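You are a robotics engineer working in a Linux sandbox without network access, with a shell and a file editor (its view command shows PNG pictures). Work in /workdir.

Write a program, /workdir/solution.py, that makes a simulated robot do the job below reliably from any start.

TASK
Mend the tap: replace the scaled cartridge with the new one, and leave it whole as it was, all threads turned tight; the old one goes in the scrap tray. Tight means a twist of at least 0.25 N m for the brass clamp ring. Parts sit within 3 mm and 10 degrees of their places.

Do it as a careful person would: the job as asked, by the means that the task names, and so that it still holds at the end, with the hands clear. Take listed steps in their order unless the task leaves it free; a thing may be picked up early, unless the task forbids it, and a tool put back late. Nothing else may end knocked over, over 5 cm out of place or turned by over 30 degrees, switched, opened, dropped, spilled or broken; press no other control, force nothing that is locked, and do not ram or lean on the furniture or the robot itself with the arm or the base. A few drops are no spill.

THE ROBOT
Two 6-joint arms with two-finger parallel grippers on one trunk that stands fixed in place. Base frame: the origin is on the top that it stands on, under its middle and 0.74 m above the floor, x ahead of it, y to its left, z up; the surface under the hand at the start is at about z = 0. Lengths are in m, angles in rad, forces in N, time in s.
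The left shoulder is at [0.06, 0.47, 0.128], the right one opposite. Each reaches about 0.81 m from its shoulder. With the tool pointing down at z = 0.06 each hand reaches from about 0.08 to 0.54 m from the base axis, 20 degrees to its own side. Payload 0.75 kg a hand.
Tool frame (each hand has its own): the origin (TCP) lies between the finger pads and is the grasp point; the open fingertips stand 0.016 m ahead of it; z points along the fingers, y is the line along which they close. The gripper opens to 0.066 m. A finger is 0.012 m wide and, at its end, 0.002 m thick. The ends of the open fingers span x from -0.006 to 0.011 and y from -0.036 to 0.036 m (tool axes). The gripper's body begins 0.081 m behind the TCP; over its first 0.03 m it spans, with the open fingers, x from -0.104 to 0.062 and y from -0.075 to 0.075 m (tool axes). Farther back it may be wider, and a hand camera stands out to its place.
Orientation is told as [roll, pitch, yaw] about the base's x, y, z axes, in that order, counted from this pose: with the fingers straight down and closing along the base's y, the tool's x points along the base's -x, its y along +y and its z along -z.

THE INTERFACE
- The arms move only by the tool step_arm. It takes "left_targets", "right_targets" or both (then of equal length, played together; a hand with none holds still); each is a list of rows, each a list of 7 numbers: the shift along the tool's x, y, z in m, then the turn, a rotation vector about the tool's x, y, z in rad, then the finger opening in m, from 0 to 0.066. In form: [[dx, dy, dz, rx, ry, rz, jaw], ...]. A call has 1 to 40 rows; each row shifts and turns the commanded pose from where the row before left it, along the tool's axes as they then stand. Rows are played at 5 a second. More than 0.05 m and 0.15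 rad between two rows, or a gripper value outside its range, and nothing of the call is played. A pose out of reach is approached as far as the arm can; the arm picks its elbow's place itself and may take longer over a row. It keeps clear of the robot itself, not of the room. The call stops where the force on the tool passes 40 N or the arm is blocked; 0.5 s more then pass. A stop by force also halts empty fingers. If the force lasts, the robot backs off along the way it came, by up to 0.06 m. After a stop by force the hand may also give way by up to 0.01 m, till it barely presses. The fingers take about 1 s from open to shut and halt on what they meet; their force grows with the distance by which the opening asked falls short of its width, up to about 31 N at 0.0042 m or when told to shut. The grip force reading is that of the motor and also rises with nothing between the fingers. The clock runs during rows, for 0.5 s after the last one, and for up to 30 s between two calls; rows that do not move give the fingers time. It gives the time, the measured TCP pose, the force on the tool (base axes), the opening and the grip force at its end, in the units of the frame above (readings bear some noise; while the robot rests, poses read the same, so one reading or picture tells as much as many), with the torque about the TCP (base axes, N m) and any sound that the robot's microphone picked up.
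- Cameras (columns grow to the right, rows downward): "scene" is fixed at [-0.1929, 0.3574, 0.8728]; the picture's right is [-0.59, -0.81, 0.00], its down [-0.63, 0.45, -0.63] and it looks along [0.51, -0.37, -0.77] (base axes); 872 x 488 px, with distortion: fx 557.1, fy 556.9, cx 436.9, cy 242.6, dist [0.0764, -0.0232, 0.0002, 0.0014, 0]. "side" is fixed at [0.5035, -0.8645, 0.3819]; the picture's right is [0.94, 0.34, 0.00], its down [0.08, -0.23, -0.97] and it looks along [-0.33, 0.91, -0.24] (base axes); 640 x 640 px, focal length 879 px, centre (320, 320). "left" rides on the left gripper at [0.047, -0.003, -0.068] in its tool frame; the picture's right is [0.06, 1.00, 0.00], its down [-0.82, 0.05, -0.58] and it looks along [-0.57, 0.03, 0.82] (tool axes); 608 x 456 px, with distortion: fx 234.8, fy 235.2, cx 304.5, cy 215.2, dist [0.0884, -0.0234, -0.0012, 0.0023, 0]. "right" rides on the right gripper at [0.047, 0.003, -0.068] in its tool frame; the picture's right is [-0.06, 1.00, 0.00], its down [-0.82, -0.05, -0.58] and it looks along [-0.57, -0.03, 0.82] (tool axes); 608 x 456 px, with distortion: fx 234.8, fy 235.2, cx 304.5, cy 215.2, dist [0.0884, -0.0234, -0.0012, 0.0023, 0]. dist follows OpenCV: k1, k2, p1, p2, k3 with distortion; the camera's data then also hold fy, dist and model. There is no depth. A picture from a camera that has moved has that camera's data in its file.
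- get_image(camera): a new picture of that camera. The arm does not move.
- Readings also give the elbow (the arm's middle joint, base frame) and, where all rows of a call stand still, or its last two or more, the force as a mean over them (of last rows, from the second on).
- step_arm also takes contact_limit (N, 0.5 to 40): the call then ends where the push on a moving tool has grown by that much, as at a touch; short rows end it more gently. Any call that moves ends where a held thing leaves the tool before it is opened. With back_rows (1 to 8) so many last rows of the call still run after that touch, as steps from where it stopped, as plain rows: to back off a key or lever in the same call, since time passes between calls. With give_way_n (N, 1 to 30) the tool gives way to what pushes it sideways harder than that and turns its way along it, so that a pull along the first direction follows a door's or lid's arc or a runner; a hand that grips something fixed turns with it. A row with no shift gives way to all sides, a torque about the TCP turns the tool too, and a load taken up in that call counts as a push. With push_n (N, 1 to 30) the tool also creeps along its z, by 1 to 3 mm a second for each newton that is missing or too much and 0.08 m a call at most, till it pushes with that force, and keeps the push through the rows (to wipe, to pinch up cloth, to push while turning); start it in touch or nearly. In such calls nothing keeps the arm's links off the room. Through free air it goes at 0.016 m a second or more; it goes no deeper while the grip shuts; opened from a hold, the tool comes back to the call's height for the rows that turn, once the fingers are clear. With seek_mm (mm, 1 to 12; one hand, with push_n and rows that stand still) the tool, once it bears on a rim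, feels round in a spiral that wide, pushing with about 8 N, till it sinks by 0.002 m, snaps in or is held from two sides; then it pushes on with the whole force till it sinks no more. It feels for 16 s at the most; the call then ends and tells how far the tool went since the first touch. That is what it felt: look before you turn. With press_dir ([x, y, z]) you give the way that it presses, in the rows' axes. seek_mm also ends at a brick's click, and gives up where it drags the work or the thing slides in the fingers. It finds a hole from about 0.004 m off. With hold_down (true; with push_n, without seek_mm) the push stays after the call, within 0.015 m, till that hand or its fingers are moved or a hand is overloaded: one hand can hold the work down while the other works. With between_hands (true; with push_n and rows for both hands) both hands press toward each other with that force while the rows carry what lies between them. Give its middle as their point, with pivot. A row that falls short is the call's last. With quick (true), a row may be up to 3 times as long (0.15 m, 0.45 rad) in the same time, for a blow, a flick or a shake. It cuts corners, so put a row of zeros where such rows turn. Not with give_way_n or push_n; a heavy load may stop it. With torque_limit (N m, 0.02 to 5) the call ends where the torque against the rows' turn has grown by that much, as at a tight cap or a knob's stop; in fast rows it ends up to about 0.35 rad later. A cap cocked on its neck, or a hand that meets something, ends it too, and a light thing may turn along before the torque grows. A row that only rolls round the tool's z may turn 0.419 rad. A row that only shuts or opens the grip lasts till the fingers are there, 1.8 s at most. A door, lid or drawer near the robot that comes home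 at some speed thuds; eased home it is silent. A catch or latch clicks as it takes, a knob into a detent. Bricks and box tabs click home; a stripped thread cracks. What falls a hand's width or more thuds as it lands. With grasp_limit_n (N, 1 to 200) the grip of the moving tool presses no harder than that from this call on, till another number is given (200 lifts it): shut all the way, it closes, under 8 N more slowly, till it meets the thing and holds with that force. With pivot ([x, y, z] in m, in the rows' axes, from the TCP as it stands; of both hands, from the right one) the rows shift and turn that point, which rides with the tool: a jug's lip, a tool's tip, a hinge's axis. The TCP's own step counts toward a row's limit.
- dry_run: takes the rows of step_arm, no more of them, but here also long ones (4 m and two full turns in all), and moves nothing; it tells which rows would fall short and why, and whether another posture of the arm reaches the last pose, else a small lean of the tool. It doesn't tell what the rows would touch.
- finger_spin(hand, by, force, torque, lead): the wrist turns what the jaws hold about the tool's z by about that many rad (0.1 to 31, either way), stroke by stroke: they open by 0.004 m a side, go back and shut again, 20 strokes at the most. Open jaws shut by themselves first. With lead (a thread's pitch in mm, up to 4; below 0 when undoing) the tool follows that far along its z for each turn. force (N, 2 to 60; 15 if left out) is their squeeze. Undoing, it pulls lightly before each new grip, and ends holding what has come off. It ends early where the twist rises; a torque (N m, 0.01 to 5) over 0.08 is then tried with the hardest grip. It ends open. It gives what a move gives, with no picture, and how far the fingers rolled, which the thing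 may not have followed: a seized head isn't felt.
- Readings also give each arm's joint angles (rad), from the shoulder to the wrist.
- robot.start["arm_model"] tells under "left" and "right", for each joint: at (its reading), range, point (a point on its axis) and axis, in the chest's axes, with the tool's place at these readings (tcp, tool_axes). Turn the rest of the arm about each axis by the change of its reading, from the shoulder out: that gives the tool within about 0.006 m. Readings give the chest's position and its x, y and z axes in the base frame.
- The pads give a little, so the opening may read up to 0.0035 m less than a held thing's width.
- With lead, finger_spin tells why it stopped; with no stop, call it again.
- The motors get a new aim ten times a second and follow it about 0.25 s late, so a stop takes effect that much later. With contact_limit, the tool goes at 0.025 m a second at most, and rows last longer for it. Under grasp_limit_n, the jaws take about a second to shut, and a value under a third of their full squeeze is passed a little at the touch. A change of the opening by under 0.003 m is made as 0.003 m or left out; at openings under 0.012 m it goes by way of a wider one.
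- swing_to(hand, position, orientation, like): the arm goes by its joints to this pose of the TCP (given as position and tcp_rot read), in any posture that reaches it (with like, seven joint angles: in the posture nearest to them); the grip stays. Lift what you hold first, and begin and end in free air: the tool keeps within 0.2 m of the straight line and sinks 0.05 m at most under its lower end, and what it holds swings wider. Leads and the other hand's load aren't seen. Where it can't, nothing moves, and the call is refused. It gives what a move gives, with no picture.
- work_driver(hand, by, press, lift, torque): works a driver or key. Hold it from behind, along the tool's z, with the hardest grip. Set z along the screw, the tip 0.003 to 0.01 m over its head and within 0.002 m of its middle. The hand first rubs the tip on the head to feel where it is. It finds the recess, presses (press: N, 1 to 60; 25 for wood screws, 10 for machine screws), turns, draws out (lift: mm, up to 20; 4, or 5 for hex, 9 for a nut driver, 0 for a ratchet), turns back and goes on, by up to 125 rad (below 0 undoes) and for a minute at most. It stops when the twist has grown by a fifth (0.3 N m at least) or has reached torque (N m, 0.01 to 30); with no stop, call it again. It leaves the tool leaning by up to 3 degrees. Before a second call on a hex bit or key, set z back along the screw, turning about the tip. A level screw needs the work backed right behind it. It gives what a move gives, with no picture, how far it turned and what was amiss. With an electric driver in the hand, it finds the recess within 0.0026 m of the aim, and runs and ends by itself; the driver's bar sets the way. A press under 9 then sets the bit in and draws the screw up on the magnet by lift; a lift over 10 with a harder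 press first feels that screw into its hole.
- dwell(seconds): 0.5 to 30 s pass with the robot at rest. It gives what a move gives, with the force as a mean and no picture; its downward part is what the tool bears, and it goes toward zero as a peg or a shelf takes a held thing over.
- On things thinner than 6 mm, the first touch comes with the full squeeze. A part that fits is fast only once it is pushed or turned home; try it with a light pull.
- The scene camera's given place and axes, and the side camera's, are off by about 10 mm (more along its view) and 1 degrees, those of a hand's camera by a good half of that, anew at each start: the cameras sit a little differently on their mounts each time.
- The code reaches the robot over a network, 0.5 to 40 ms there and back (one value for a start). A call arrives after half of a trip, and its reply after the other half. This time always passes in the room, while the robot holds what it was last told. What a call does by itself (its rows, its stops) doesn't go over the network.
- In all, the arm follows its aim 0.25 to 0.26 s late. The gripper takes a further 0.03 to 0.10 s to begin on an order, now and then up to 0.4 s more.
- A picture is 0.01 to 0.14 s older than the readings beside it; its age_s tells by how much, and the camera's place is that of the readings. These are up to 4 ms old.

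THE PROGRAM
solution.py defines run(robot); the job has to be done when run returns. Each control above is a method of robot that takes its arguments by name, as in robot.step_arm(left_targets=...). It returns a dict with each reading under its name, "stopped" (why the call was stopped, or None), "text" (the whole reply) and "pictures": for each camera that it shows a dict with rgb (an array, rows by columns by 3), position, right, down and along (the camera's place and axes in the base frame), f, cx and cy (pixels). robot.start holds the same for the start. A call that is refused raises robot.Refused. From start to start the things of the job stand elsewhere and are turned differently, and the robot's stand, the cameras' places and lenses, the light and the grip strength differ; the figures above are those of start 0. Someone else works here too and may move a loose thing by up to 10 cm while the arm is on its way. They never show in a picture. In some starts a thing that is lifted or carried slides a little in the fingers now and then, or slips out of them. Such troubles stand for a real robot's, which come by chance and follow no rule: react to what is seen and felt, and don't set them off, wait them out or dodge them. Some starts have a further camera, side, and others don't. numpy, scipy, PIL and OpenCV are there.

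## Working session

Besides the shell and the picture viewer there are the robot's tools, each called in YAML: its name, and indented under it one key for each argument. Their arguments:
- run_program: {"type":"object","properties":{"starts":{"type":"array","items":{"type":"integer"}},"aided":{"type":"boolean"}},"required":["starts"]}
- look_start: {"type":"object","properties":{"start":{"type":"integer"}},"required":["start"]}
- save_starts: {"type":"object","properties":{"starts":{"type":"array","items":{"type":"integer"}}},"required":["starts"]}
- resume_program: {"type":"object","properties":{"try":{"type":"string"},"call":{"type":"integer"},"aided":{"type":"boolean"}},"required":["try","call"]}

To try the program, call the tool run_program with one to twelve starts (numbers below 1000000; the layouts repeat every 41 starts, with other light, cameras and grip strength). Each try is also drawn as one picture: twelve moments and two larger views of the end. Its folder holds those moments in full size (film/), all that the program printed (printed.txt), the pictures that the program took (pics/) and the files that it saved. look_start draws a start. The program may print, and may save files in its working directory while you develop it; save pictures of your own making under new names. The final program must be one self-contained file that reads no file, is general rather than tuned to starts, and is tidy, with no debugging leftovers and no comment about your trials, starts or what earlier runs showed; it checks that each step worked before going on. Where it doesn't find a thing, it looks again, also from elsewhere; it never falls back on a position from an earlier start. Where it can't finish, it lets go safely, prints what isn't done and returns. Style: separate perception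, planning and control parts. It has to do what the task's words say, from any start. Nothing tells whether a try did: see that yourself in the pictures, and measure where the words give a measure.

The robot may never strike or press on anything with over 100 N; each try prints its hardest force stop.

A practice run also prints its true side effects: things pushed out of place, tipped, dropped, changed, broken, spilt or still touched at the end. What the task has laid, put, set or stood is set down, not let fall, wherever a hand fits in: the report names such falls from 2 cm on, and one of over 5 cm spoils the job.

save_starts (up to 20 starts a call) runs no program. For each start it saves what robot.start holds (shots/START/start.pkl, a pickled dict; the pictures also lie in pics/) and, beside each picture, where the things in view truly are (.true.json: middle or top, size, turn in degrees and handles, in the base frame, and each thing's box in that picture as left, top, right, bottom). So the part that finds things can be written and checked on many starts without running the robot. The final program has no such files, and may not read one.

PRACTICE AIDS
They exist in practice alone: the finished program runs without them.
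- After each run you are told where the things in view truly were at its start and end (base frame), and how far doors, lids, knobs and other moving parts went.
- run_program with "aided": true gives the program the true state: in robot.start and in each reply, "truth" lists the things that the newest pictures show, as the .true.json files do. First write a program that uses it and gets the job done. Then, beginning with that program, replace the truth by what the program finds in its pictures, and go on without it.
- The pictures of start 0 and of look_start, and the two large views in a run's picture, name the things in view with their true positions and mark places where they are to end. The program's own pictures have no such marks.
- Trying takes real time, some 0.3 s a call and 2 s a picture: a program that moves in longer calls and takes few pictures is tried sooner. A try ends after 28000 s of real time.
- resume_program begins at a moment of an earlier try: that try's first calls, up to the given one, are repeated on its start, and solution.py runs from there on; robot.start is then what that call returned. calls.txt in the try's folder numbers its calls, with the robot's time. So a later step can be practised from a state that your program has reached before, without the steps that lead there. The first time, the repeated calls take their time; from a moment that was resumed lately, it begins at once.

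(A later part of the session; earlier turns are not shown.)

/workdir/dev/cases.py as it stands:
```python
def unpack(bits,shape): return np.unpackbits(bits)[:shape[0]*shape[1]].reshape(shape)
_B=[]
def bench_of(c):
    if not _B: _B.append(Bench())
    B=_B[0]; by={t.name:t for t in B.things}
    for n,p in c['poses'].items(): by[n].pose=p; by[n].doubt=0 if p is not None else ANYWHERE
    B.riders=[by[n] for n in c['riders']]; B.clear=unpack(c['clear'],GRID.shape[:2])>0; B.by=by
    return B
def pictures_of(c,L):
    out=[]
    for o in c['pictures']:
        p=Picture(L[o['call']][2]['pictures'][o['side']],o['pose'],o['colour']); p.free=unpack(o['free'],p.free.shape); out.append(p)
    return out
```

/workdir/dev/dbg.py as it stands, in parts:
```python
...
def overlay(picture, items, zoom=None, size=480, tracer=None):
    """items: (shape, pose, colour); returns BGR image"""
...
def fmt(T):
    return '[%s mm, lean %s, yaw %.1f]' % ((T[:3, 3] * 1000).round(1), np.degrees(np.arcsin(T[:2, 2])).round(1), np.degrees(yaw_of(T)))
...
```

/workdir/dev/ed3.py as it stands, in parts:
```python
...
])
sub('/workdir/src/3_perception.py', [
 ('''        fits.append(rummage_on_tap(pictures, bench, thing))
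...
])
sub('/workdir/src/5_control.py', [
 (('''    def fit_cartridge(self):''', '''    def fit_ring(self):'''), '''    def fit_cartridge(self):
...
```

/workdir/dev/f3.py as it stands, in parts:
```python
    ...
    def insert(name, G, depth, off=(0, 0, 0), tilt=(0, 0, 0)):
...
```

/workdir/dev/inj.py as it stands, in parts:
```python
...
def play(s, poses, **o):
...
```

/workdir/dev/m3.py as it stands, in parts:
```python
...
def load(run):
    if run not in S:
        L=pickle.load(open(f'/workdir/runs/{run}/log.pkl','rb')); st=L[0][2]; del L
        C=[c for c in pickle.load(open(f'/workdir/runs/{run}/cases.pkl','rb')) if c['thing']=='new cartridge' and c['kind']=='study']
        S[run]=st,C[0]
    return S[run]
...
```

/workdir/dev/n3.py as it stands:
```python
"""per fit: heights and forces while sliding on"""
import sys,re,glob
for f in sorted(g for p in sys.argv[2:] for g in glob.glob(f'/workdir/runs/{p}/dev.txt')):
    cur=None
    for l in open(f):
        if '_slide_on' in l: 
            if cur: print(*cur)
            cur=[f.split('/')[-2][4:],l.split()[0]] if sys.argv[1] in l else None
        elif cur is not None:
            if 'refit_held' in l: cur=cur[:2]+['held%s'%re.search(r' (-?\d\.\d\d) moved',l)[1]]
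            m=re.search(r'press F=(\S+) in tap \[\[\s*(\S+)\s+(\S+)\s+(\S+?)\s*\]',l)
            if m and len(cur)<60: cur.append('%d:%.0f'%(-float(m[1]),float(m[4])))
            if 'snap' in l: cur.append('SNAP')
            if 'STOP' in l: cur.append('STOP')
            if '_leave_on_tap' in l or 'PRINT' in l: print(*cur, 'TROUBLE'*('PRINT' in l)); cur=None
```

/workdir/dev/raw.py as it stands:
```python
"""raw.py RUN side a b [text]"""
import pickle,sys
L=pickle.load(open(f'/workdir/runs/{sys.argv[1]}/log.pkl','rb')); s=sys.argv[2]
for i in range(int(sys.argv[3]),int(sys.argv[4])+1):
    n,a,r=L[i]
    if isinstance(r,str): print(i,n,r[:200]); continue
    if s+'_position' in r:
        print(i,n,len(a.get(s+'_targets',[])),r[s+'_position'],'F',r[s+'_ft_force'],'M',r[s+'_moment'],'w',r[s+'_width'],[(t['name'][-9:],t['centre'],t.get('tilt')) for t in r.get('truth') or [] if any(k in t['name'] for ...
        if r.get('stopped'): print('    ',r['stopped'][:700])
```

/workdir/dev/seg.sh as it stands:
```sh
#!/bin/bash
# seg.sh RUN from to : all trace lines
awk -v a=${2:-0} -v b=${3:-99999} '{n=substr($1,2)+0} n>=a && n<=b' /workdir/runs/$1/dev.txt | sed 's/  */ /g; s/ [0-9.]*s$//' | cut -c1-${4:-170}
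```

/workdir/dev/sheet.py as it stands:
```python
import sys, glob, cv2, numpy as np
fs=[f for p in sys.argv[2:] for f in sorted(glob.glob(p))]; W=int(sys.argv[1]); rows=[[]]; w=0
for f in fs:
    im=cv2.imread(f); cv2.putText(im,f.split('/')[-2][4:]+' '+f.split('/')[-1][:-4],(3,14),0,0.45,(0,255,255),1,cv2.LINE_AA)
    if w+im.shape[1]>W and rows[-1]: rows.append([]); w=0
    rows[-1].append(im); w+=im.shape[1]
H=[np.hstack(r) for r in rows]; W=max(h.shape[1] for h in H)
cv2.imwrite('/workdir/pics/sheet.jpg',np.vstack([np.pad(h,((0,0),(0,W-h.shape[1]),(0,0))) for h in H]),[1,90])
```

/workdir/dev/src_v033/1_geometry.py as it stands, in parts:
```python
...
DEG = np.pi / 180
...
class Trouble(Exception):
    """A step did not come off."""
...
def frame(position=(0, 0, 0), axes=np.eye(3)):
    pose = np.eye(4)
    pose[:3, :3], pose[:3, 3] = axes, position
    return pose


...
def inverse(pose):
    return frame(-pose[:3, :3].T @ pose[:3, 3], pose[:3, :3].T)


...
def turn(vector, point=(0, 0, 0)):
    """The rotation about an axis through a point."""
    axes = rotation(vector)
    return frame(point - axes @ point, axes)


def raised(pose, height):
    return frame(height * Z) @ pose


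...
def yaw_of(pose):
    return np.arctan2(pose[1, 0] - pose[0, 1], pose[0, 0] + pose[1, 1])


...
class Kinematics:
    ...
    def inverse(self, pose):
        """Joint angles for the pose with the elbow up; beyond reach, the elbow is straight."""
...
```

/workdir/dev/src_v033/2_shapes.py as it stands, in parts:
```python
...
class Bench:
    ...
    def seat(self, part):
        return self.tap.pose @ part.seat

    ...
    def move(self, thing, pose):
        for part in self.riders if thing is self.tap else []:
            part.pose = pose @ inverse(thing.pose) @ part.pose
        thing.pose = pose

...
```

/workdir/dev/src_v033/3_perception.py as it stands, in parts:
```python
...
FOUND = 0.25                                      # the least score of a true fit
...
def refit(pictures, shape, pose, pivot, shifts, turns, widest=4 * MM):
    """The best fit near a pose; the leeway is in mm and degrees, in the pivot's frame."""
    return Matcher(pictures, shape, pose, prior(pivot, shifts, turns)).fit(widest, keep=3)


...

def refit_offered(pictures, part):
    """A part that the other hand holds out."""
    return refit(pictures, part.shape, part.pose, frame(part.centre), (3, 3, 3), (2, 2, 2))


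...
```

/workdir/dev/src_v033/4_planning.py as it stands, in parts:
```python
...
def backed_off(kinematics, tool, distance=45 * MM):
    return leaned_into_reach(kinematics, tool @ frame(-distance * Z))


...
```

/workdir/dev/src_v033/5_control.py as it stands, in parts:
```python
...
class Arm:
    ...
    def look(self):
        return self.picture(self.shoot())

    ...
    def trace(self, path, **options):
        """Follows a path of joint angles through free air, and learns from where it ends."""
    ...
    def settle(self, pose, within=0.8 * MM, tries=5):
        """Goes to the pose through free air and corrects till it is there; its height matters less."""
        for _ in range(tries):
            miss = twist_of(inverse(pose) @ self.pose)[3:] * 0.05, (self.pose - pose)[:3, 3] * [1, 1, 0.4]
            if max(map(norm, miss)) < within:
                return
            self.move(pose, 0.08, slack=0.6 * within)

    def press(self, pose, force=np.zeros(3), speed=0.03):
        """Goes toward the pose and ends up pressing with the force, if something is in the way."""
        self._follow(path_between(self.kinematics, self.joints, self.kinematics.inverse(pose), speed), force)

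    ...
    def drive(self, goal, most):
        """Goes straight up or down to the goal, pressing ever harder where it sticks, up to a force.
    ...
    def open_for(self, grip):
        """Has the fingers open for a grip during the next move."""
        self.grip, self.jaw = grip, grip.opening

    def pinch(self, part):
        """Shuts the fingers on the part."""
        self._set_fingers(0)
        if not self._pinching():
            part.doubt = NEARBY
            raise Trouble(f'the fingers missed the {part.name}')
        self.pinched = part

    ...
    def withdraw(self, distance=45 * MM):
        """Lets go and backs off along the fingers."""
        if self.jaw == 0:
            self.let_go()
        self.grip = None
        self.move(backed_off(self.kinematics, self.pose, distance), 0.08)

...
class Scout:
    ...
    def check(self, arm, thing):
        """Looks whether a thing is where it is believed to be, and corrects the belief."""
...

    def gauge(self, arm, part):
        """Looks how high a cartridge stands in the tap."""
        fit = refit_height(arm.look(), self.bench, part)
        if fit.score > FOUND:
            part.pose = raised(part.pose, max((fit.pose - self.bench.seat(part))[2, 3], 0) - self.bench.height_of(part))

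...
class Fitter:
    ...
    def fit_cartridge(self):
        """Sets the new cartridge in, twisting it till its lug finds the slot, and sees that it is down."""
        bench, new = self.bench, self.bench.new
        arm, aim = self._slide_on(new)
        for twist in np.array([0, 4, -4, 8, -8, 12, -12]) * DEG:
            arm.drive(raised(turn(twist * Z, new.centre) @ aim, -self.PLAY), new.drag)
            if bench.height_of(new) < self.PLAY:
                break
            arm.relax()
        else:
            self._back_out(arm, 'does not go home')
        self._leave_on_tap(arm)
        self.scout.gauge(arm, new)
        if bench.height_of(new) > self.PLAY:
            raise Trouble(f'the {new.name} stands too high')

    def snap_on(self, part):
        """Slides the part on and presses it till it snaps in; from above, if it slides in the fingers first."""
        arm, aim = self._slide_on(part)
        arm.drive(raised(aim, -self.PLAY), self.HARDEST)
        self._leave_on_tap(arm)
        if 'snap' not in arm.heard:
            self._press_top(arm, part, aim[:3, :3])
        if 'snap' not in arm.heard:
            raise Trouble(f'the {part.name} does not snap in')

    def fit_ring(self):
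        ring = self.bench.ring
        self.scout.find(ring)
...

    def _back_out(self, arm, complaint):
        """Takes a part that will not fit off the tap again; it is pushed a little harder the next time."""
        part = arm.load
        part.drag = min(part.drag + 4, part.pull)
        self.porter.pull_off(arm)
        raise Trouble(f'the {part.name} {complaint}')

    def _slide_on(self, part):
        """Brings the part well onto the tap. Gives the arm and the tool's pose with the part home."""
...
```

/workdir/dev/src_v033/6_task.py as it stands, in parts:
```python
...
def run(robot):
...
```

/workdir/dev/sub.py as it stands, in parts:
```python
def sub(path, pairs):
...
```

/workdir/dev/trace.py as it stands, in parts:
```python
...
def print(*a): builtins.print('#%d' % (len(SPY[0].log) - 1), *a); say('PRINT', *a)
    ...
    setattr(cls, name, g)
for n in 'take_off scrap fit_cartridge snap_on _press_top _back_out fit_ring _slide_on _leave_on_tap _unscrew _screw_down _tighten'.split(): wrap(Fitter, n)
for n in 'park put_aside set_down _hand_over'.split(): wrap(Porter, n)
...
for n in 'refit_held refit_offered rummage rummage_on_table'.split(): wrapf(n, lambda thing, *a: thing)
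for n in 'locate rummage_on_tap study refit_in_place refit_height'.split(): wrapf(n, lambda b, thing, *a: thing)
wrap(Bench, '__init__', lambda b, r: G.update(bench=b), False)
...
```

```bash
cd /workdir && dev/seg.sh 033_start208 345 540 150 | grep -v "rummage\|F=-4\|F=-8\|F=-0" ; python dev/sheet.py 1440 'runs/033_start208/31[28]_*' 'runs/033_start208/323_*' 'runs/033_start208/4[89]?_*' 'runs/033_start208/5[0-3]?_refit*'
```

```text
#348 press F=-12 in tap [[ 0.4 0.6 25.8] mm, lean [-0.5 -0.6], yaw 0.0] w 0.0333 Fz 11.0
#356 press F=-12 in tap [[ 0.5 -0.5 25.6] mm, lean [-0.5 -0.4], yaw 0.0] w 0.0333 Fz 22.9
#366 press F=-12 in tap [[ 0.6 -1.6 25.6] mm, lean [-0.3 -0.4], yaw 0.1] w 0.0333 Fz 18.5
#376 press F=-12 in tap [[ 3.7 1.5 23.6] mm, lean [-0.8 -0.6], yaw 0.3] w 0.0333 Fz 19.3
#386 press F=-12 in tap [[ 4.3 1.9 22.8] mm, lean [-0.7 -0.5], yaw -0.1] w 0.0333 Fz 23.5
#395 press F=-12 in tap [[ 1.1 1.7 24.7] mm, lean [-0.5 -0.2], yaw -0.1] w 0.0333 Fz 21.7
#404 press F=-12 in tap [[-1.1 1. 25.5] mm, lean [-0.4 -0.1], yaw -0.0] w 0.0333 Fz 8.9
#414 press F=-12 in tap [[-2.6 -0.7 25.4] mm, lean [-0.3 -0.4], yaw 0.0] w 0.0333 Fz 15.5
#423 press F=-12 in tap [[-1.8 -1.1 25. ] mm, lean [-0.3 -0.4], yaw 0.0] w 0.0333 Fz 22.3
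#434 press F=-12 in tap [[ 0.1 -0.7 24.7] mm, lean [-0.5 -0.7], yaw 0.3] w 0.0333 Fz 18.7
#442 press F=-12 in tap [[ 2.3 -0.2 24.6] mm, lean [-0.5 -0.7], yaw 0.3] w 0.0333 Fz 14.6
#449 press F=-12 in tap [[ 2.8 0.9 23.7] mm, lean [-0.5 -0.8], yaw 0.2] w 0.0333 Fz 9.3
#457 press F=-12 in tap [[ 5.1 2.3 22.5] mm, lean [-0.8 -0.7], yaw -0.0] w 0.0333 Fz 23.7
#467 press F=-12 in tap [[ 5.6 2.1 22. ] mm, lean [-0.9 -0.6], yaw -0.1] w 0.0333 Fz 25.7
#474 press F=-12 in tap [[ 3.5 2.1 23.8] mm, lean [-0.6 -0.5], yaw -0.3] w 0.0333 Fz 16.8
#474 _back_out left . t=739
#475 press F=0 in tap [[ 3.6 2.2 28. ] mm, lean [-0.5 -0.5], yaw -0.3] w 0.0333 Fz -4.8
#476 press F=0 in tap [[ 3.9 2.7 30.5] mm, lean [-0.5 -0.5], yaw -0.3] w 0.0333 Fz -7.1
#476 PRINT Trouble: the new cartridge does not go on.
#476 put_aside left t=740
#480 refit_held new cartridge 0.40 moved [-1.1 2. 0.6] yaw 0.5 tilt 14.7 lean 14.4 yaw -89.3
#480 set_down left . t=746
#484 press F=0 in tap [[-151.4 32.6 -82.8] mm, lean [0.5 0.2], yaw 24.4] w 0.0333 Fz 9.8
#488 refit_in_place new cartridge 0.45 moved [-0.4 0.6 -0.4] yaw -0.4 tilt 0.1 lean 0.1 yaw -90.4
#488 fit_cartridge t=755
#488 _slide_on new cartridge t=755
#488 _study tap t=755
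#500 refit_in_place tap 0.58 moved [-0.3 -0.9 -0.1] yaw -0.0 tilt 1.1 lean 0.5 yaw -114.7
#500 study tap 0.58 moved [-0.3 -0.9 -0.1] yaw -0.0 tilt 1.1 lean 0.5 yaw -114.7
#500 _study new cartridge t=775
#513 locate new cartridge 0.58 moved [-0. 0.6 -0.1] yaw 84.9 tilt 0.1 lean 0.1 yaw -5.5
#513 study new cartridge 0.58 moved [0. 0.4 0.1] yaw -4.9 tilt 0.1 lean 0.0 yaw -95.3
#513 plan new cartridge L 0.07 w 35 lean 0 roll -2; standing lean 0
#513 plan new cartridge R none
#516 refit_in_place new cartridge 0.54 moved [ 0.1 -0.1 0.2] yaw -0.1 tilt 0.3 lean 0.3 yaw -95.4
#519 refit_in_place new cartridge 0.41 moved [ 0. -0.1 -0. ] yaw -0.4 tilt 0.2 lean 0.5 yaw -95.7
#520 pinch new cartridge 0.0337 force 32.2
#523 refit_held new cartridge 0.30 moved [ 0.2 -0.9 -0.8] yaw -0.3 tilt 1.8 lean 2.3 yaw -114.6
#523 refit_in_place tap 0.64 moved [0.3 0.4 0.1] yaw -0.0 tilt 0.5 lean 0.4 yaw -114.7
```

View /workdir/pics/sheet.jpg

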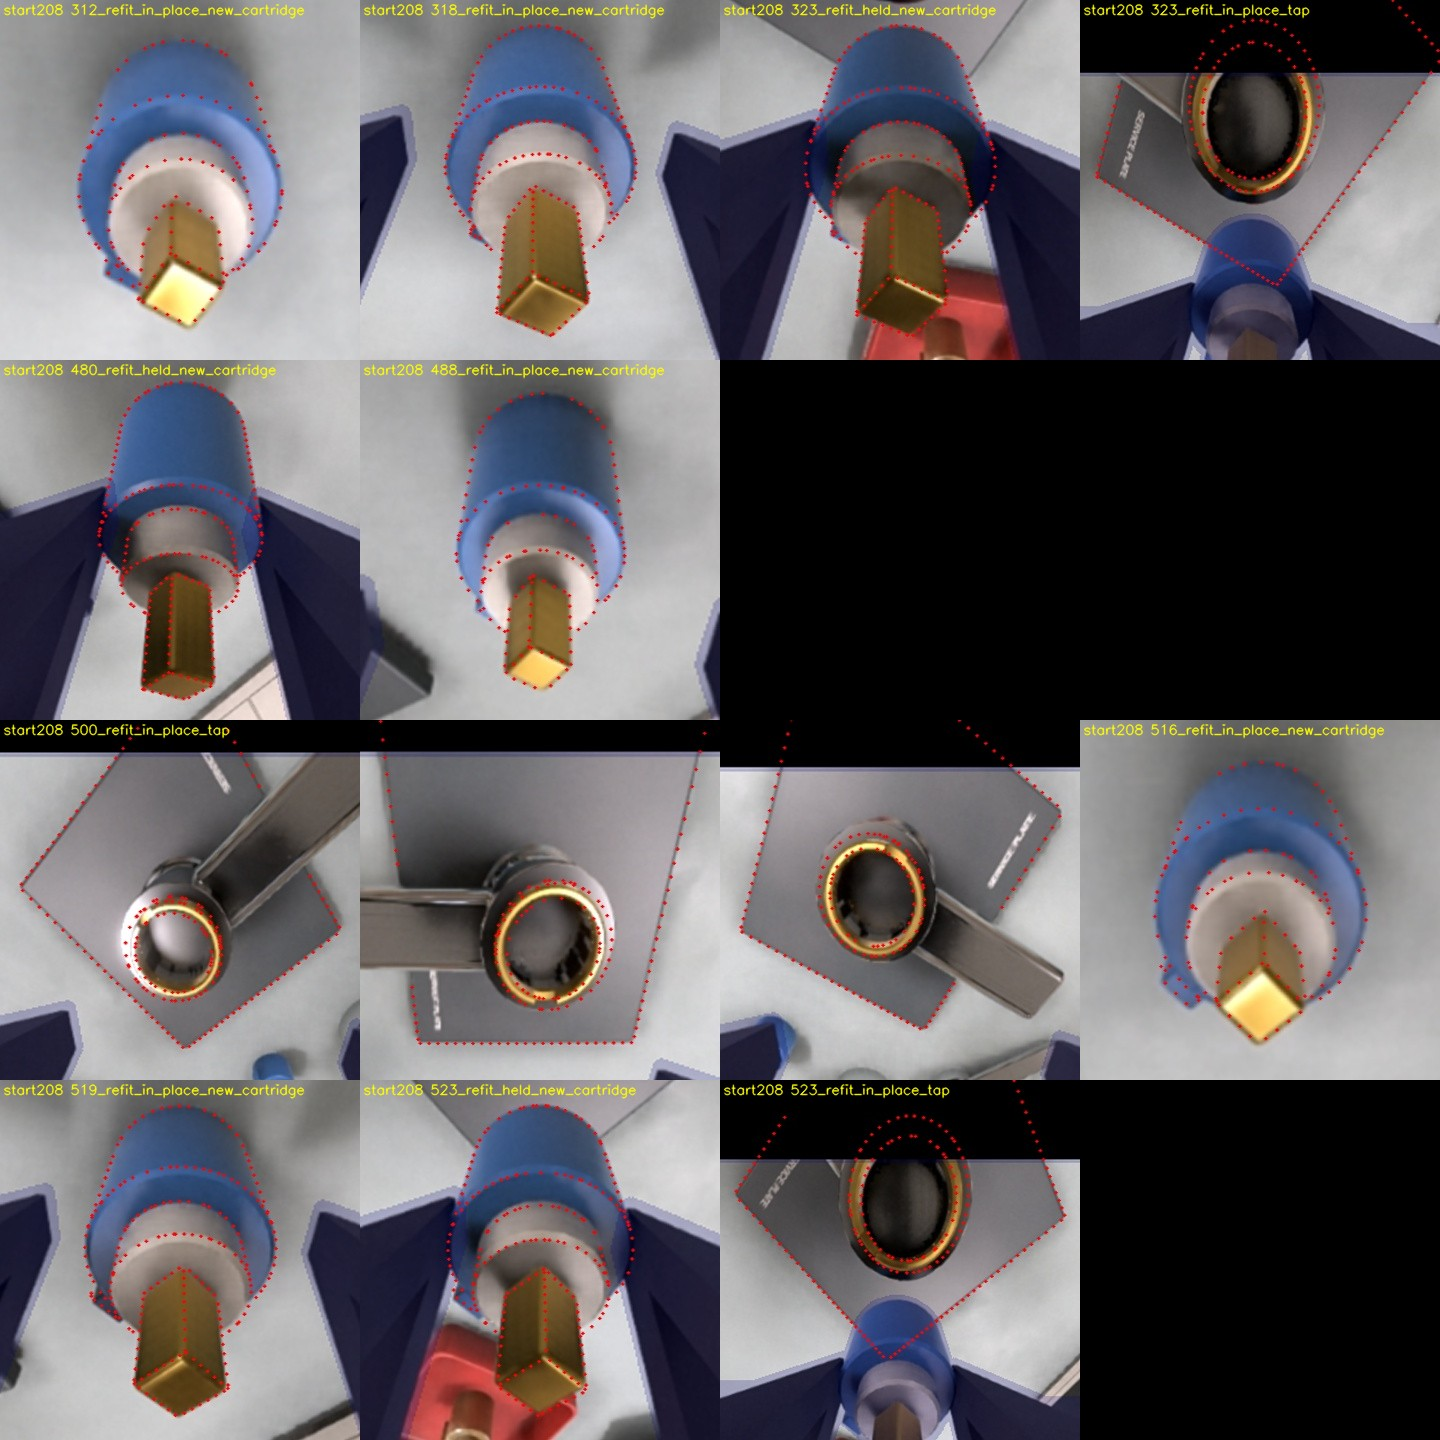

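```bash
cd /workdir && for p in "clamp ring" dome lever; do python dev/n3.py "$p" '033_*' | cut -c1-250; done; python - <<'EOF'
import re,glob,subprocess
fs=[]
for r in ('033_start200','033_start205','033_start211'):
    L=open(f'/workdir/runs/{r}/dev.txt').read().split('\n')
    for i,l in enumerate(L):
        if 'refit_held' in l and 'refit_in_place tap' in L[i+1]:
            fs.append(f'/workdir/runs/{r}/%03d_refit_in_place_tap.jpg'%int(l.split()[0][1:]))
subprocess.run(['python','dev/sheet.py','1440']+fs)
EOF
```

```text
start200 #272 held0.63 0:11 0:8 0:5 0:5 
start201 #299 held0.55 0:13 0:10 0:6 0:4 0:4 
start202 #321 held0.52 0:12 0:8 0:5 0:5 
start203 #295 held0.64 0:14 0:12 0:10 0:5 0:5 
start204 #330 TROUBLE
start204 #371 held0.57 0:16 4:13 4:12 8:12 0:12 0:12 4:12 8:12 0:11 0:10 4:10 8:10 0:12 0:10 0:10 4:10 8:7 0:5 0:5 
start205 #287 held0.64 0:12 0:8 0:5 0:5 
start206 #300 STOP TROUBLE
start206 #359 held0.56 0:14 0:12 0:10 0:8 0:8 4:5 0:5 
start207 #283 held0.50 0:12 0:8 0:7 0:5 0:5 
start208 #549 held0.59 0:12 0:9 0:8 4:6 0:5 0:5 
start209 #294 held0.59 0:13 0:9 0:8 0:4 0:4 
start210 #336 held0.66 0:16 0:15 0:14 0:12 0:11 4:5 0:5 
start211 #303 held0.56 0:12 0:8 0:5 0:4 
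start200 #355 held0.63 0:26 0:21 0:17 0:13 0:8 0:6 0:1 0:1 SNAP 4:-0 
start201 #383 held0.65 0:30 0:26 0:24 0:21 0:18 0:16 0:13 0:10 0:8 0:5 0:2 0:0 0:0 4:0 8:0 SNAP 12:-0 
start202 #404 TROUBLE
start202 #408 held0.61 0:28 0:25 0:22 0:20 0:18 0:17 0:16 0:14 0:12 0:11 0:9 0:8 0:8 4:7 0:4 0:3 0:1 0:1 4:1 8:1 12:1 SNAP 16:-0 
start203 #375 held0.74 0:26 0:21 0:18 0:16 0:14 0:11 0:7 0:4 0:1 0:1 4:1 8:1 12:1 SNAP 16:0 
start204 #485 held0.67 0:28 0:28 4:24 4:20 4:12 4:6 0:3 0:1 0:1 4:1 8:1 12:1 SNAP 16:-0 
start205 #373 held0.68 0:28 0:26 0:26 4:19 4:14 4:8 4:6 0:4 0:2 0:1 4:1 8:1 SNAP 12:0 
start206 #446 held0.65 0:31 0:30 4:26 4:23 4:20 4:15 4:12 4:9 4:8 4:8 0:7 4:4 4:1 4:1 8:1 SNAP 12:-0 
start207 #355 TROUBLE
start207 #359 held0.68 0:30 0:27 0:24 0:21 0:19 0:16 0:14 0:12 0:10 0:7 0:3 0:1 0:1 4:1 8:1 SNAP 12:-0 
start208 #635 held0.66 0:27 0:24 0:21 0:18 0:16 0:12 0:10 0:8 0:6 0:4 0:1 0:1 4:1 8:1 SNAP 12:-0 
start209 #374 held0.72 0:32 4:26 4:20 4:16 4:10 4:4 0:1 0:1 4:1 8:1 12:1 SNAP 16:-0 
start210 #414 held0.71 0:27 0:23 0:19 0:16 0:12 0:8 0:5 0:1 0:1 SNAP 4:0 
start211 #383 held0.71 0:24 0:21 0:18 0:16 0:16 4:14 4:9 4:8 4:8 8:5 0:1 0:1 4:1 8:1 12:1 16:1 SNAP 20:0 
start200 #381 held0.59 0:14 0:13 4:7 0:3 0:2 0:2 4:2 8:2 SNAP 12:1 
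start201 #416 held0.52 0:15 0:12 0:9 0:7 0:6 0:3 0:2 0:2 4:2 8:2 12:1 SNAP 16:-2 
start202 #514 held0.49 0:14 0:10 0:7 0:3 0:1 0:1 4:1 8:0 12:-0 16:-0 SNAP 20:-2 
start203 #407 held0.52 0:13 0:9 0:4 0:2 0:2 4:2 SNAP 8:0 
start204 #517 held0.50 0:12 0:8 0:3 0:2 0:2 4:1 8:1 SNAP 12:-0 
start205 #406 held0.56 0:15 0:12 0:9 0:8 0:6 0:4 0:4 4:2 4:2 8:1 SNAP 12:-0 
start206 #486 held0.52 0:12 0:11 4:6 0:4 0:3 0:2 4:2 SNAP 8:1 
start207 #453 held0.44 0:16 0:14 0:11 0:10 4:7 0:6 4:3 4:2 8:1 12:1 16:1 20:-1 20:-4 
start208 #671 held0.51 0:13 0:9 0:8 4:6 0:3 0:2 4:1 8:1 SNAP 12:-2 
start209 #405 held0.54 0:16 0:11 0:5 0:2 0:1 4:1 8:1 12:1 16:1 SNAP 20:-0 
start210 #449 held0.52 0:10 0:5 0:1 0:0 0:0 4:0 8:0 12:-0 SNAP 16:-1 
start211 #424 held0.43 0:13 0:9 0:7 0:4 0:1 0:1 4:1 SNAP 8:-0 
```

View /workdir/pics/sheet.jpg

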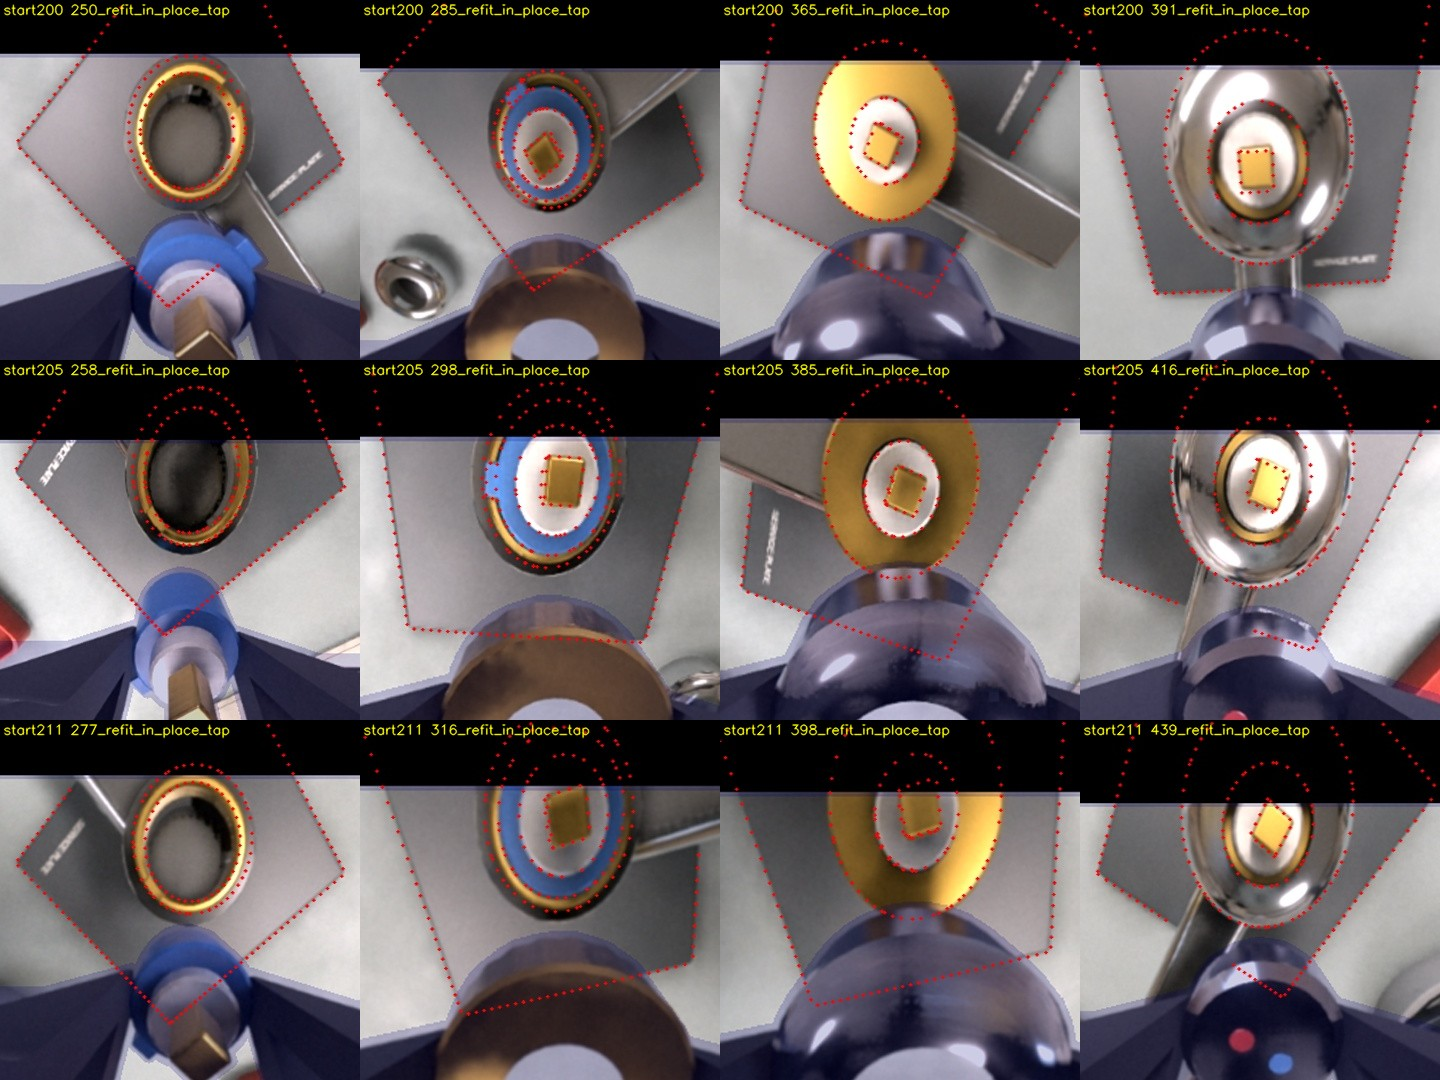

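```bash
cd /workdir && cat > dev/q11.py <<'EOF'
import pickle,glob,sys
for f in sorted(glob.glob('/workdir/src/[1-5]*')): exec(open(f).read())
exec(open('/workdir/dev/cases.py').read()); exec(open('/workdir/dev/dbg.py').read())
ims=[]
for run in sorted(g for p in sys.argv[1:] for g in glob.glob('/workdir/runs/'+p)):
    C=pickle.load(open(run+'/cases.pkl','rb')); L=pickle.load(open(run+'/log.pkl','rb'))
    c=[c for c in C if c['kind']=='refit_in_place'][-1]
    B=bench_of(c); P=pictures_of(c,L); B.move(B.tap,c['pose']); part=B.lever
    g=B.seat(part)
    f=refit(P,part.shape,g,g@frame(part.middle),(1.5,1.5,1.5),(0.7,0.7,6))
    print(run[-3:],c['call'],'%.2f'%f.score,fmt(inverse(g)@f.pose),'believed',fmt(inverse(g)@part.pose))
    ims.append(overlay(P[0],[(part.shape,f.pose,(0,0,255))],True,360))
    del L
cv2.imwrite('/workdir/pics/sheet.jpg',np.vstack([np.hstack(ims[i:i+4]) for i in range(0,len(ims)-3,4)]))
EOF
python dev/q11.py '033_*'; python dev/raw.py 033_start207 left 478 494 2>&1 | cut -c1-220 | head -40
```

```text
200 407 0.51 [[-0.3 -0.4 -0.3] mm, lean [ 0.  -1.1], yaw 0.3] believed [[0.  0.  1.2] mm, lean [ 0. -0.], yaw 0.1]
201 448 0.52 [[ 0.  -0.1  0. ] mm, lean [ 0.2 -0.3], yaw -0.6] believed [[-0. -0. -0.] mm, lean [ 0. -0.], yaw 0.7]
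202 545 0.52 [[-0.  -0.1 -0.3] mm, lean [-0.3 -0.7], yaw 1.4] believed [[ 0.  0. -0.] mm, lean [ 0. -0.], yaw -0.6]
203 431 0.57 [[-0.1 -0.1  0.4] mm, lean [ 0.1 -0.2], yaw -0.0] believed [[0.  0.  0.1] mm, lean [-0.  0.], yaw -0.0]
204 544 0.52 [[-0.   0.2 -0.4] mm, lean [-0.1 -1.3], yaw 0.1] believed [[ 0.  0. -0.] mm, lean [-0. -0.], yaw 0.0]
205 434 0.60 [[ 0.2 -0.5 -0.5] mm, lean [0.1 0.3], yaw -0.0] believed [[0. 0. 0.] mm, lean [-0.  0.], yaw 0.2]
206 513 0.53 [[ 0.2 -0.  -0. ] mm, lean [ 0.2 -0.7], yaw -0.4] believed [[0.  0.  0.9] mm, lean [-0. -0.], yaw -0.1]
207 482 0.42 [[-0.2  0.2  0.2] mm, lean [0. 0.], yaw -7.3] believed [[-0. -0.  0.] mm, lean [-0. -0.], yaw 0.4]
208 698 0.58 [[-0.3  0.3  0.8] mm, lean [-0.1 -0.3], yaw 1.3] believed [[-0.  0. -0.] mm, lean [-0. -0.], yaw 1.0]
209 439 0.55 [[ 0.  -0.2 -0.1] mm, lean [0.3 0.1], yaw -0.0] believed [[0. 0. 0.] mm, lean [ 0. -0.], yaw 0.2]
210 481 0.56 [[ 0.4  0.2 -0.8] mm, lean [-0.  -1.5], yaw -1.4] believed [[-0.  0.  0.] mm, lean [-0.  0.], yaw 0.3]
211 454 0.50 [[ 0.3  0.1 -0.8] mm, lean [-0.3 -1.2], yaw 1.3] believed [[ 0.  0. -0.] mm, lean [ 0. -0.], yaw 0.4]
478 step_arm 2 [0.2157, 0.0408, 0.1518] F [5.9, -16.6, 26.4] M [0.23, 0.29, 0.13] w 0.0384 []
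479 step_arm 2 [0.2157, 0.0406, 0.1519] F [3.7, -8.6, 2.1] M [0.22, 0.0, 0.03] w 0.0381 []
480 step_arm 2 [0.2153, 0.0407, 0.1518] F [2.9, -8.2, 1.8] M [0.0, -0.07, -0.06] w 0.0601 []
481 step_arm 4 [0.2155, 0.0415, 0.197] F [1.3, -0.9, -7.6] M [-0.39, -0.2, -0.03] w 0.0601 []
483 step_arm 2 [0.2144, 0.0396, 0.2024] F [-5.7, 18.4, -8.0] M [-0.36, -0.15, -0.07] w 0.017 []
484 step_arm 2 [0.2142, 0.0387, 0.2002] F [-1.8, 6.9, -0.1] M [0.18, 0.11, 0.01] w 0.017 []
485 step_arm 2 [0.2145, 0.0384, 0.1881] F [1.5, -2.7, 6.5] M [0.36, 0.17, 0.0] w 0.017 []
486 step_arm 2 [0.214, 0.0385, 0.1838] F [4.5, -15.4, 5.0] M [0.4, 0.04, 0.04] w 0.017 []
487 step_arm 2 [0.2143, 0.0379, 0.1788] F [0.9, -2.8, 1.4] M [-0.36, 0.03, -0.05] w 0.017 []
488 step_arm 2 [0.2142, 0.0379, 0.1787] F [3.6, -12.6, 18.7] M [0.47, 0.41, 0.08] w 0.0174 []
489 step_arm 2 [0.2142, 0.0379, 0.1786] F [3.5, -9.6, 21.0] M [0.5, 0.25, 0.08] w 0.0174 []
490 step_arm 2 [0.2142, 0.038, 0.1786] F [0.6, -2.8, 18.9] M [-0.32, 0.02, 0.03] w 0.0174 []
491 step_arm 2 [0.2142, 0.038, 0.1776] F [1.9, -1.2, 21.5] M [-0.23, 0.26, -0.03] w 0.0167 []
492 step_arm 4 [0.2131, 0.038, 0.2228] F [-5.5, 18.5, -9.5] M [-0.34, -0.17, -0.01] w 0.017 []
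493 step_arm 6 [0.2116, 0.0303, 0.3243] F [-0.6, 0.4, 3.8] M [-0.23, -0.11, -0.12] w 0.017 []
494 step_arm 23 [0.2517, 0.4339, 0.3224] F [8.2, -3.6, 5.4] M [-0.02, -0.39, -0.02] w 0.017 []
```

View /workdir/pics/sheet.jpg

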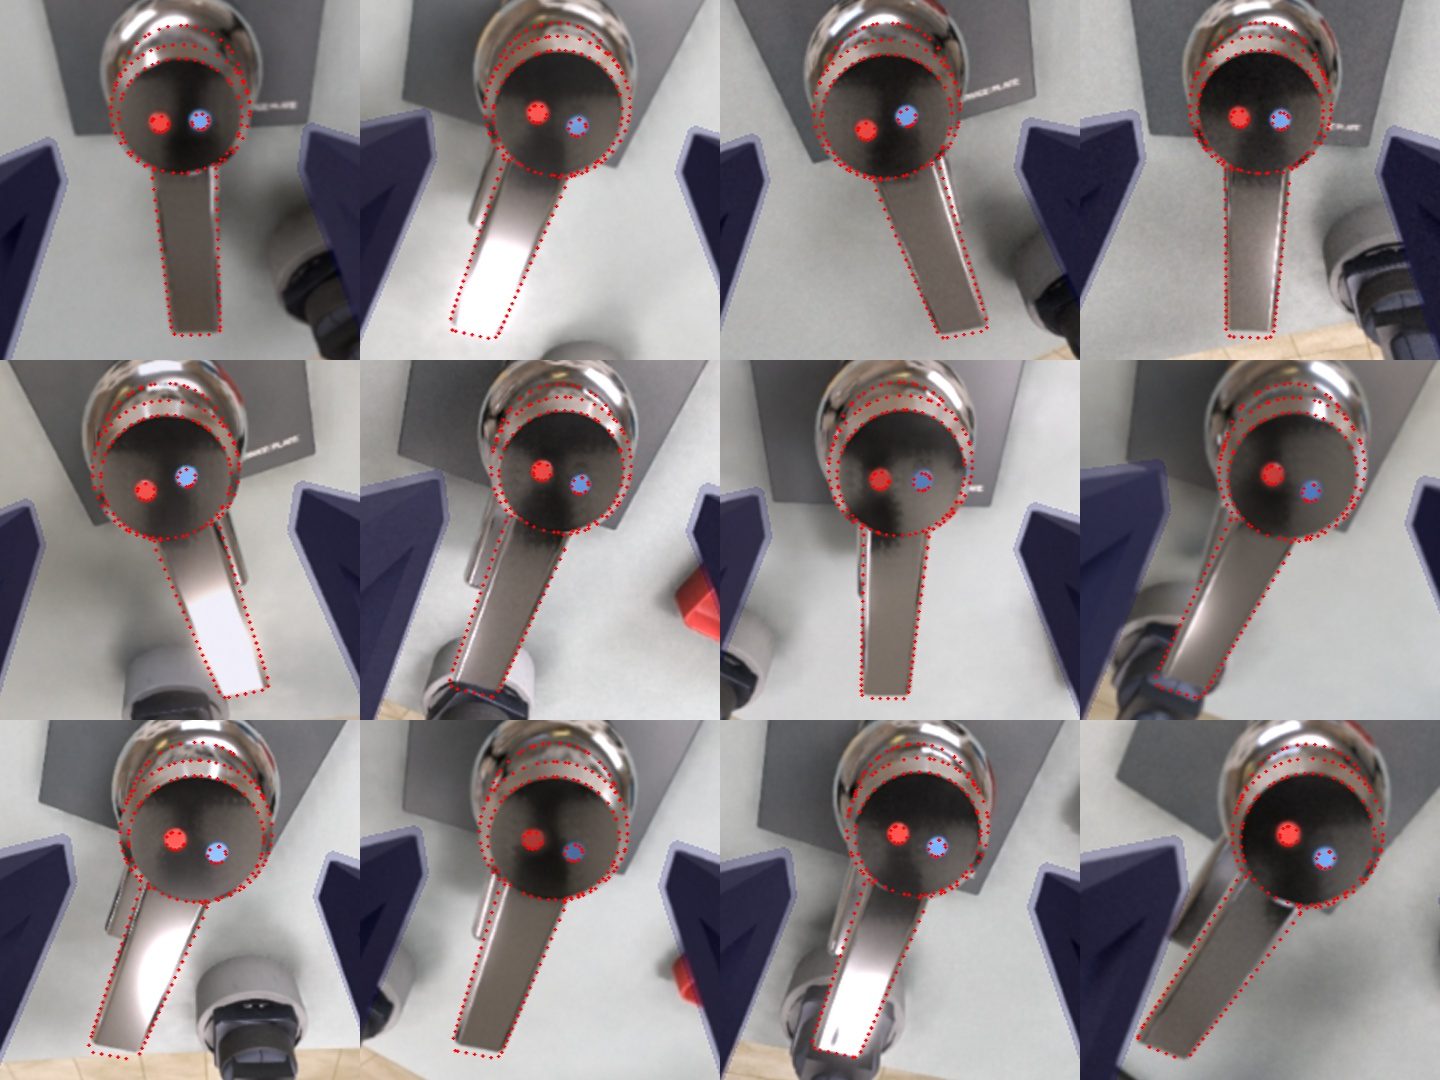

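```bash
cd /workdir && cat > /tmp/e3.py <<'EOF'
import sys; sys.path.insert(0,'/workdir/dev')
from sub import sub
sub('/workdir/src/3_perception.py',[
('''def refit_offered(''','''def refit_twist(picture, bench, part):
    """A part that sits on the tap, and may be turned within its play."""
    seat = bench.seat(part)
    return refit([picture], part.shape, seat, seat @ frame(part.middle), (1.5, 1.5, 1.5), (0.7, 0.7, 6))


def refit_offered(''')])
sub('/workdir/src/5_control.py',[
('''    def gauge(self, arm, part):''','''    def gauge_twist(self, arm, part):
        """Looks by what angle a part on the tap is turned from its place."""
        self.check(arm, part)
        fit = refit_twist(arm.look(), self.bench, part)
        if fit.score < FOUND:
            raise Trouble(f'the {part.name} is not to be seen on the tap')
        part.pose = self.bench.seat(part) @ turn(yaw_of(inverse(self.bench.tap.pose) @ fit.pose) * Z)
        return yaw_of(inverse(self.bench.tap.pose) @ part.pose)

    def gauge_height(self, arm, part):'''),
('self.scout.gauge(arm, new)','self.scout.gauge_height(arm, new)'),
('''        arm, aim = self._slide_on(part)
        arm.drive(raised(aim, -self.PLAY), self.HARDEST)
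''','''        arm, aim = self._slide_on(part)
        grip = arm.grip
        arm.drive(raised(aim, -self.PLAY), self.HARDEST)
'''),
('''            raise Trouble(f'the {part.name} does not snap in')
''','''            raise Trouble(f'the {part.name} does not snap in')
        if part.is_long:
            self._straighten(arm, part, grip)
'''),
('''    def _back_out(''','''    def _straighten(self, arm, part, grip):
        """Turns a part back to its place, if it has twisted within its play."""
        for most in np.array([3, 3, 4, 8]) * DEG:
            arm.open_for(grip)
            arm.move(backed_off(arm.kinematics, self.bench.seat(part) @ grip.pose))
            twist = self.scout.gauge_twist(arm, part)
            if abs(twist) < most:
                return
            arm.settle(part.pose @ grip.pose)
            arm.pinch(part)
            arm.press(turn(-twist * Z, part.centre) @ arm.pose)
            arm.withdraw()
        raise Trouble(f'the {part.name} sits askew')

    def _back_out(''')])
sub('/workdir/dev/trace.py',[("_press_top _back_out","_press_top _straighten _back_out"),("refit_in_place refit_height","refit_in_place refit_height refit_twist")])
EOF
python /tmp/e3.py; echo "RESUME = ('/workdir/runs/033_start207', 491)" > /tmp/res.py; dev/b.sh /tmp/res.py; sed -n 488,496p runs/033_start207/calls.txt | cut -c1-150
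```

```text
2388 lines
488 843.4 s step_arm
489 844.4 s step_arm
490 845.3 s step_arm
491 846.3 s step_arm
492 847.6 s step_arm
493 849.4 s step_arm
494 854.5 s step_arm
495 855.5 s step_arm
```

resume_program:
  try: "033_start207"
  call: 491
  aided: true

```text
start 207: the program ran to its end; ended at 920 s after 41 calls; force stops 0; side effects: none; picture: runs/034_start207/film.png
truly, at the start (base frame, m): spare basin tap middle [0.191, 0.034, 0.055], turned -76.0 degrees; new cartridge middle [0.3, 0.222, 0.042], turned -152.0 degrees; chrome dome middle [0.211, 0.039, 0.117], turned -76.0 degrees; chrome lever middle [0.172, 0.029, 0.15], turned -76.0 degrees; scrap top [0.303, -0.281, 0.004], turned -118.0 degrees; cartridge board middle [0.296, 0.266, 0.004], turned -111.0 degrees; scrap tray middle [0.303, -0.281, 0.018], turned -118.0 degrees; tap leaflet middle [0.553, 0.013, 0.133], turned -83.0 degrees
truly, at the end (base frame, m): spare basin tap middle [0.192, 0.035, 0.055], turned -75.0 degrees; new cartridge middle [0.212, 0.039, 0.118], turned -77.0 degrees; chrome dome middle [0.211, 0.041, 0.117], turned -76.0 degrees; chrome lever middle [0.172, 0.034, 0.15], turned -81.0 degrees; scaled cartridge middle [0.303, -0.283, 0.038], turned -87.0 degrees; scrap top [0.303, -0.281, 0.004], turned -118.0 degrees; scrap tray middle [0.303, -0.281, 0.018], turned -118.0 degrees; cartridge board middle [0.296, 0.266, 0.004], turned -111.0 degrees; iron heat dial middle [0.145, 0.784, 0.218], turned to 0.0 degrees (shut 0.0, open 270.0); blue shorts middle [0.539, -0.399, 0.033], its own corners (two of the hem, then the upper outer ends) [[0.493, -0.389, 0.001], [0.502, -0.519, 0.001], [0.607, -0.517, 0.006], [0.632, -0.369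, 0.002]], the middle of its top edge [0.559, -0.475, 0.001], 18% lying open; iron middle [0.14, 0.77, 0.215], turned 70.0 degrees
truly, parts that move: iron heat dial turns from 0 (shut) to 270 (open) degrees: 0 at the start, 0 to 0 on the way, 0 at the end
#358 Trouble: the dome is not where it was.
#532 The tap is mended.
```

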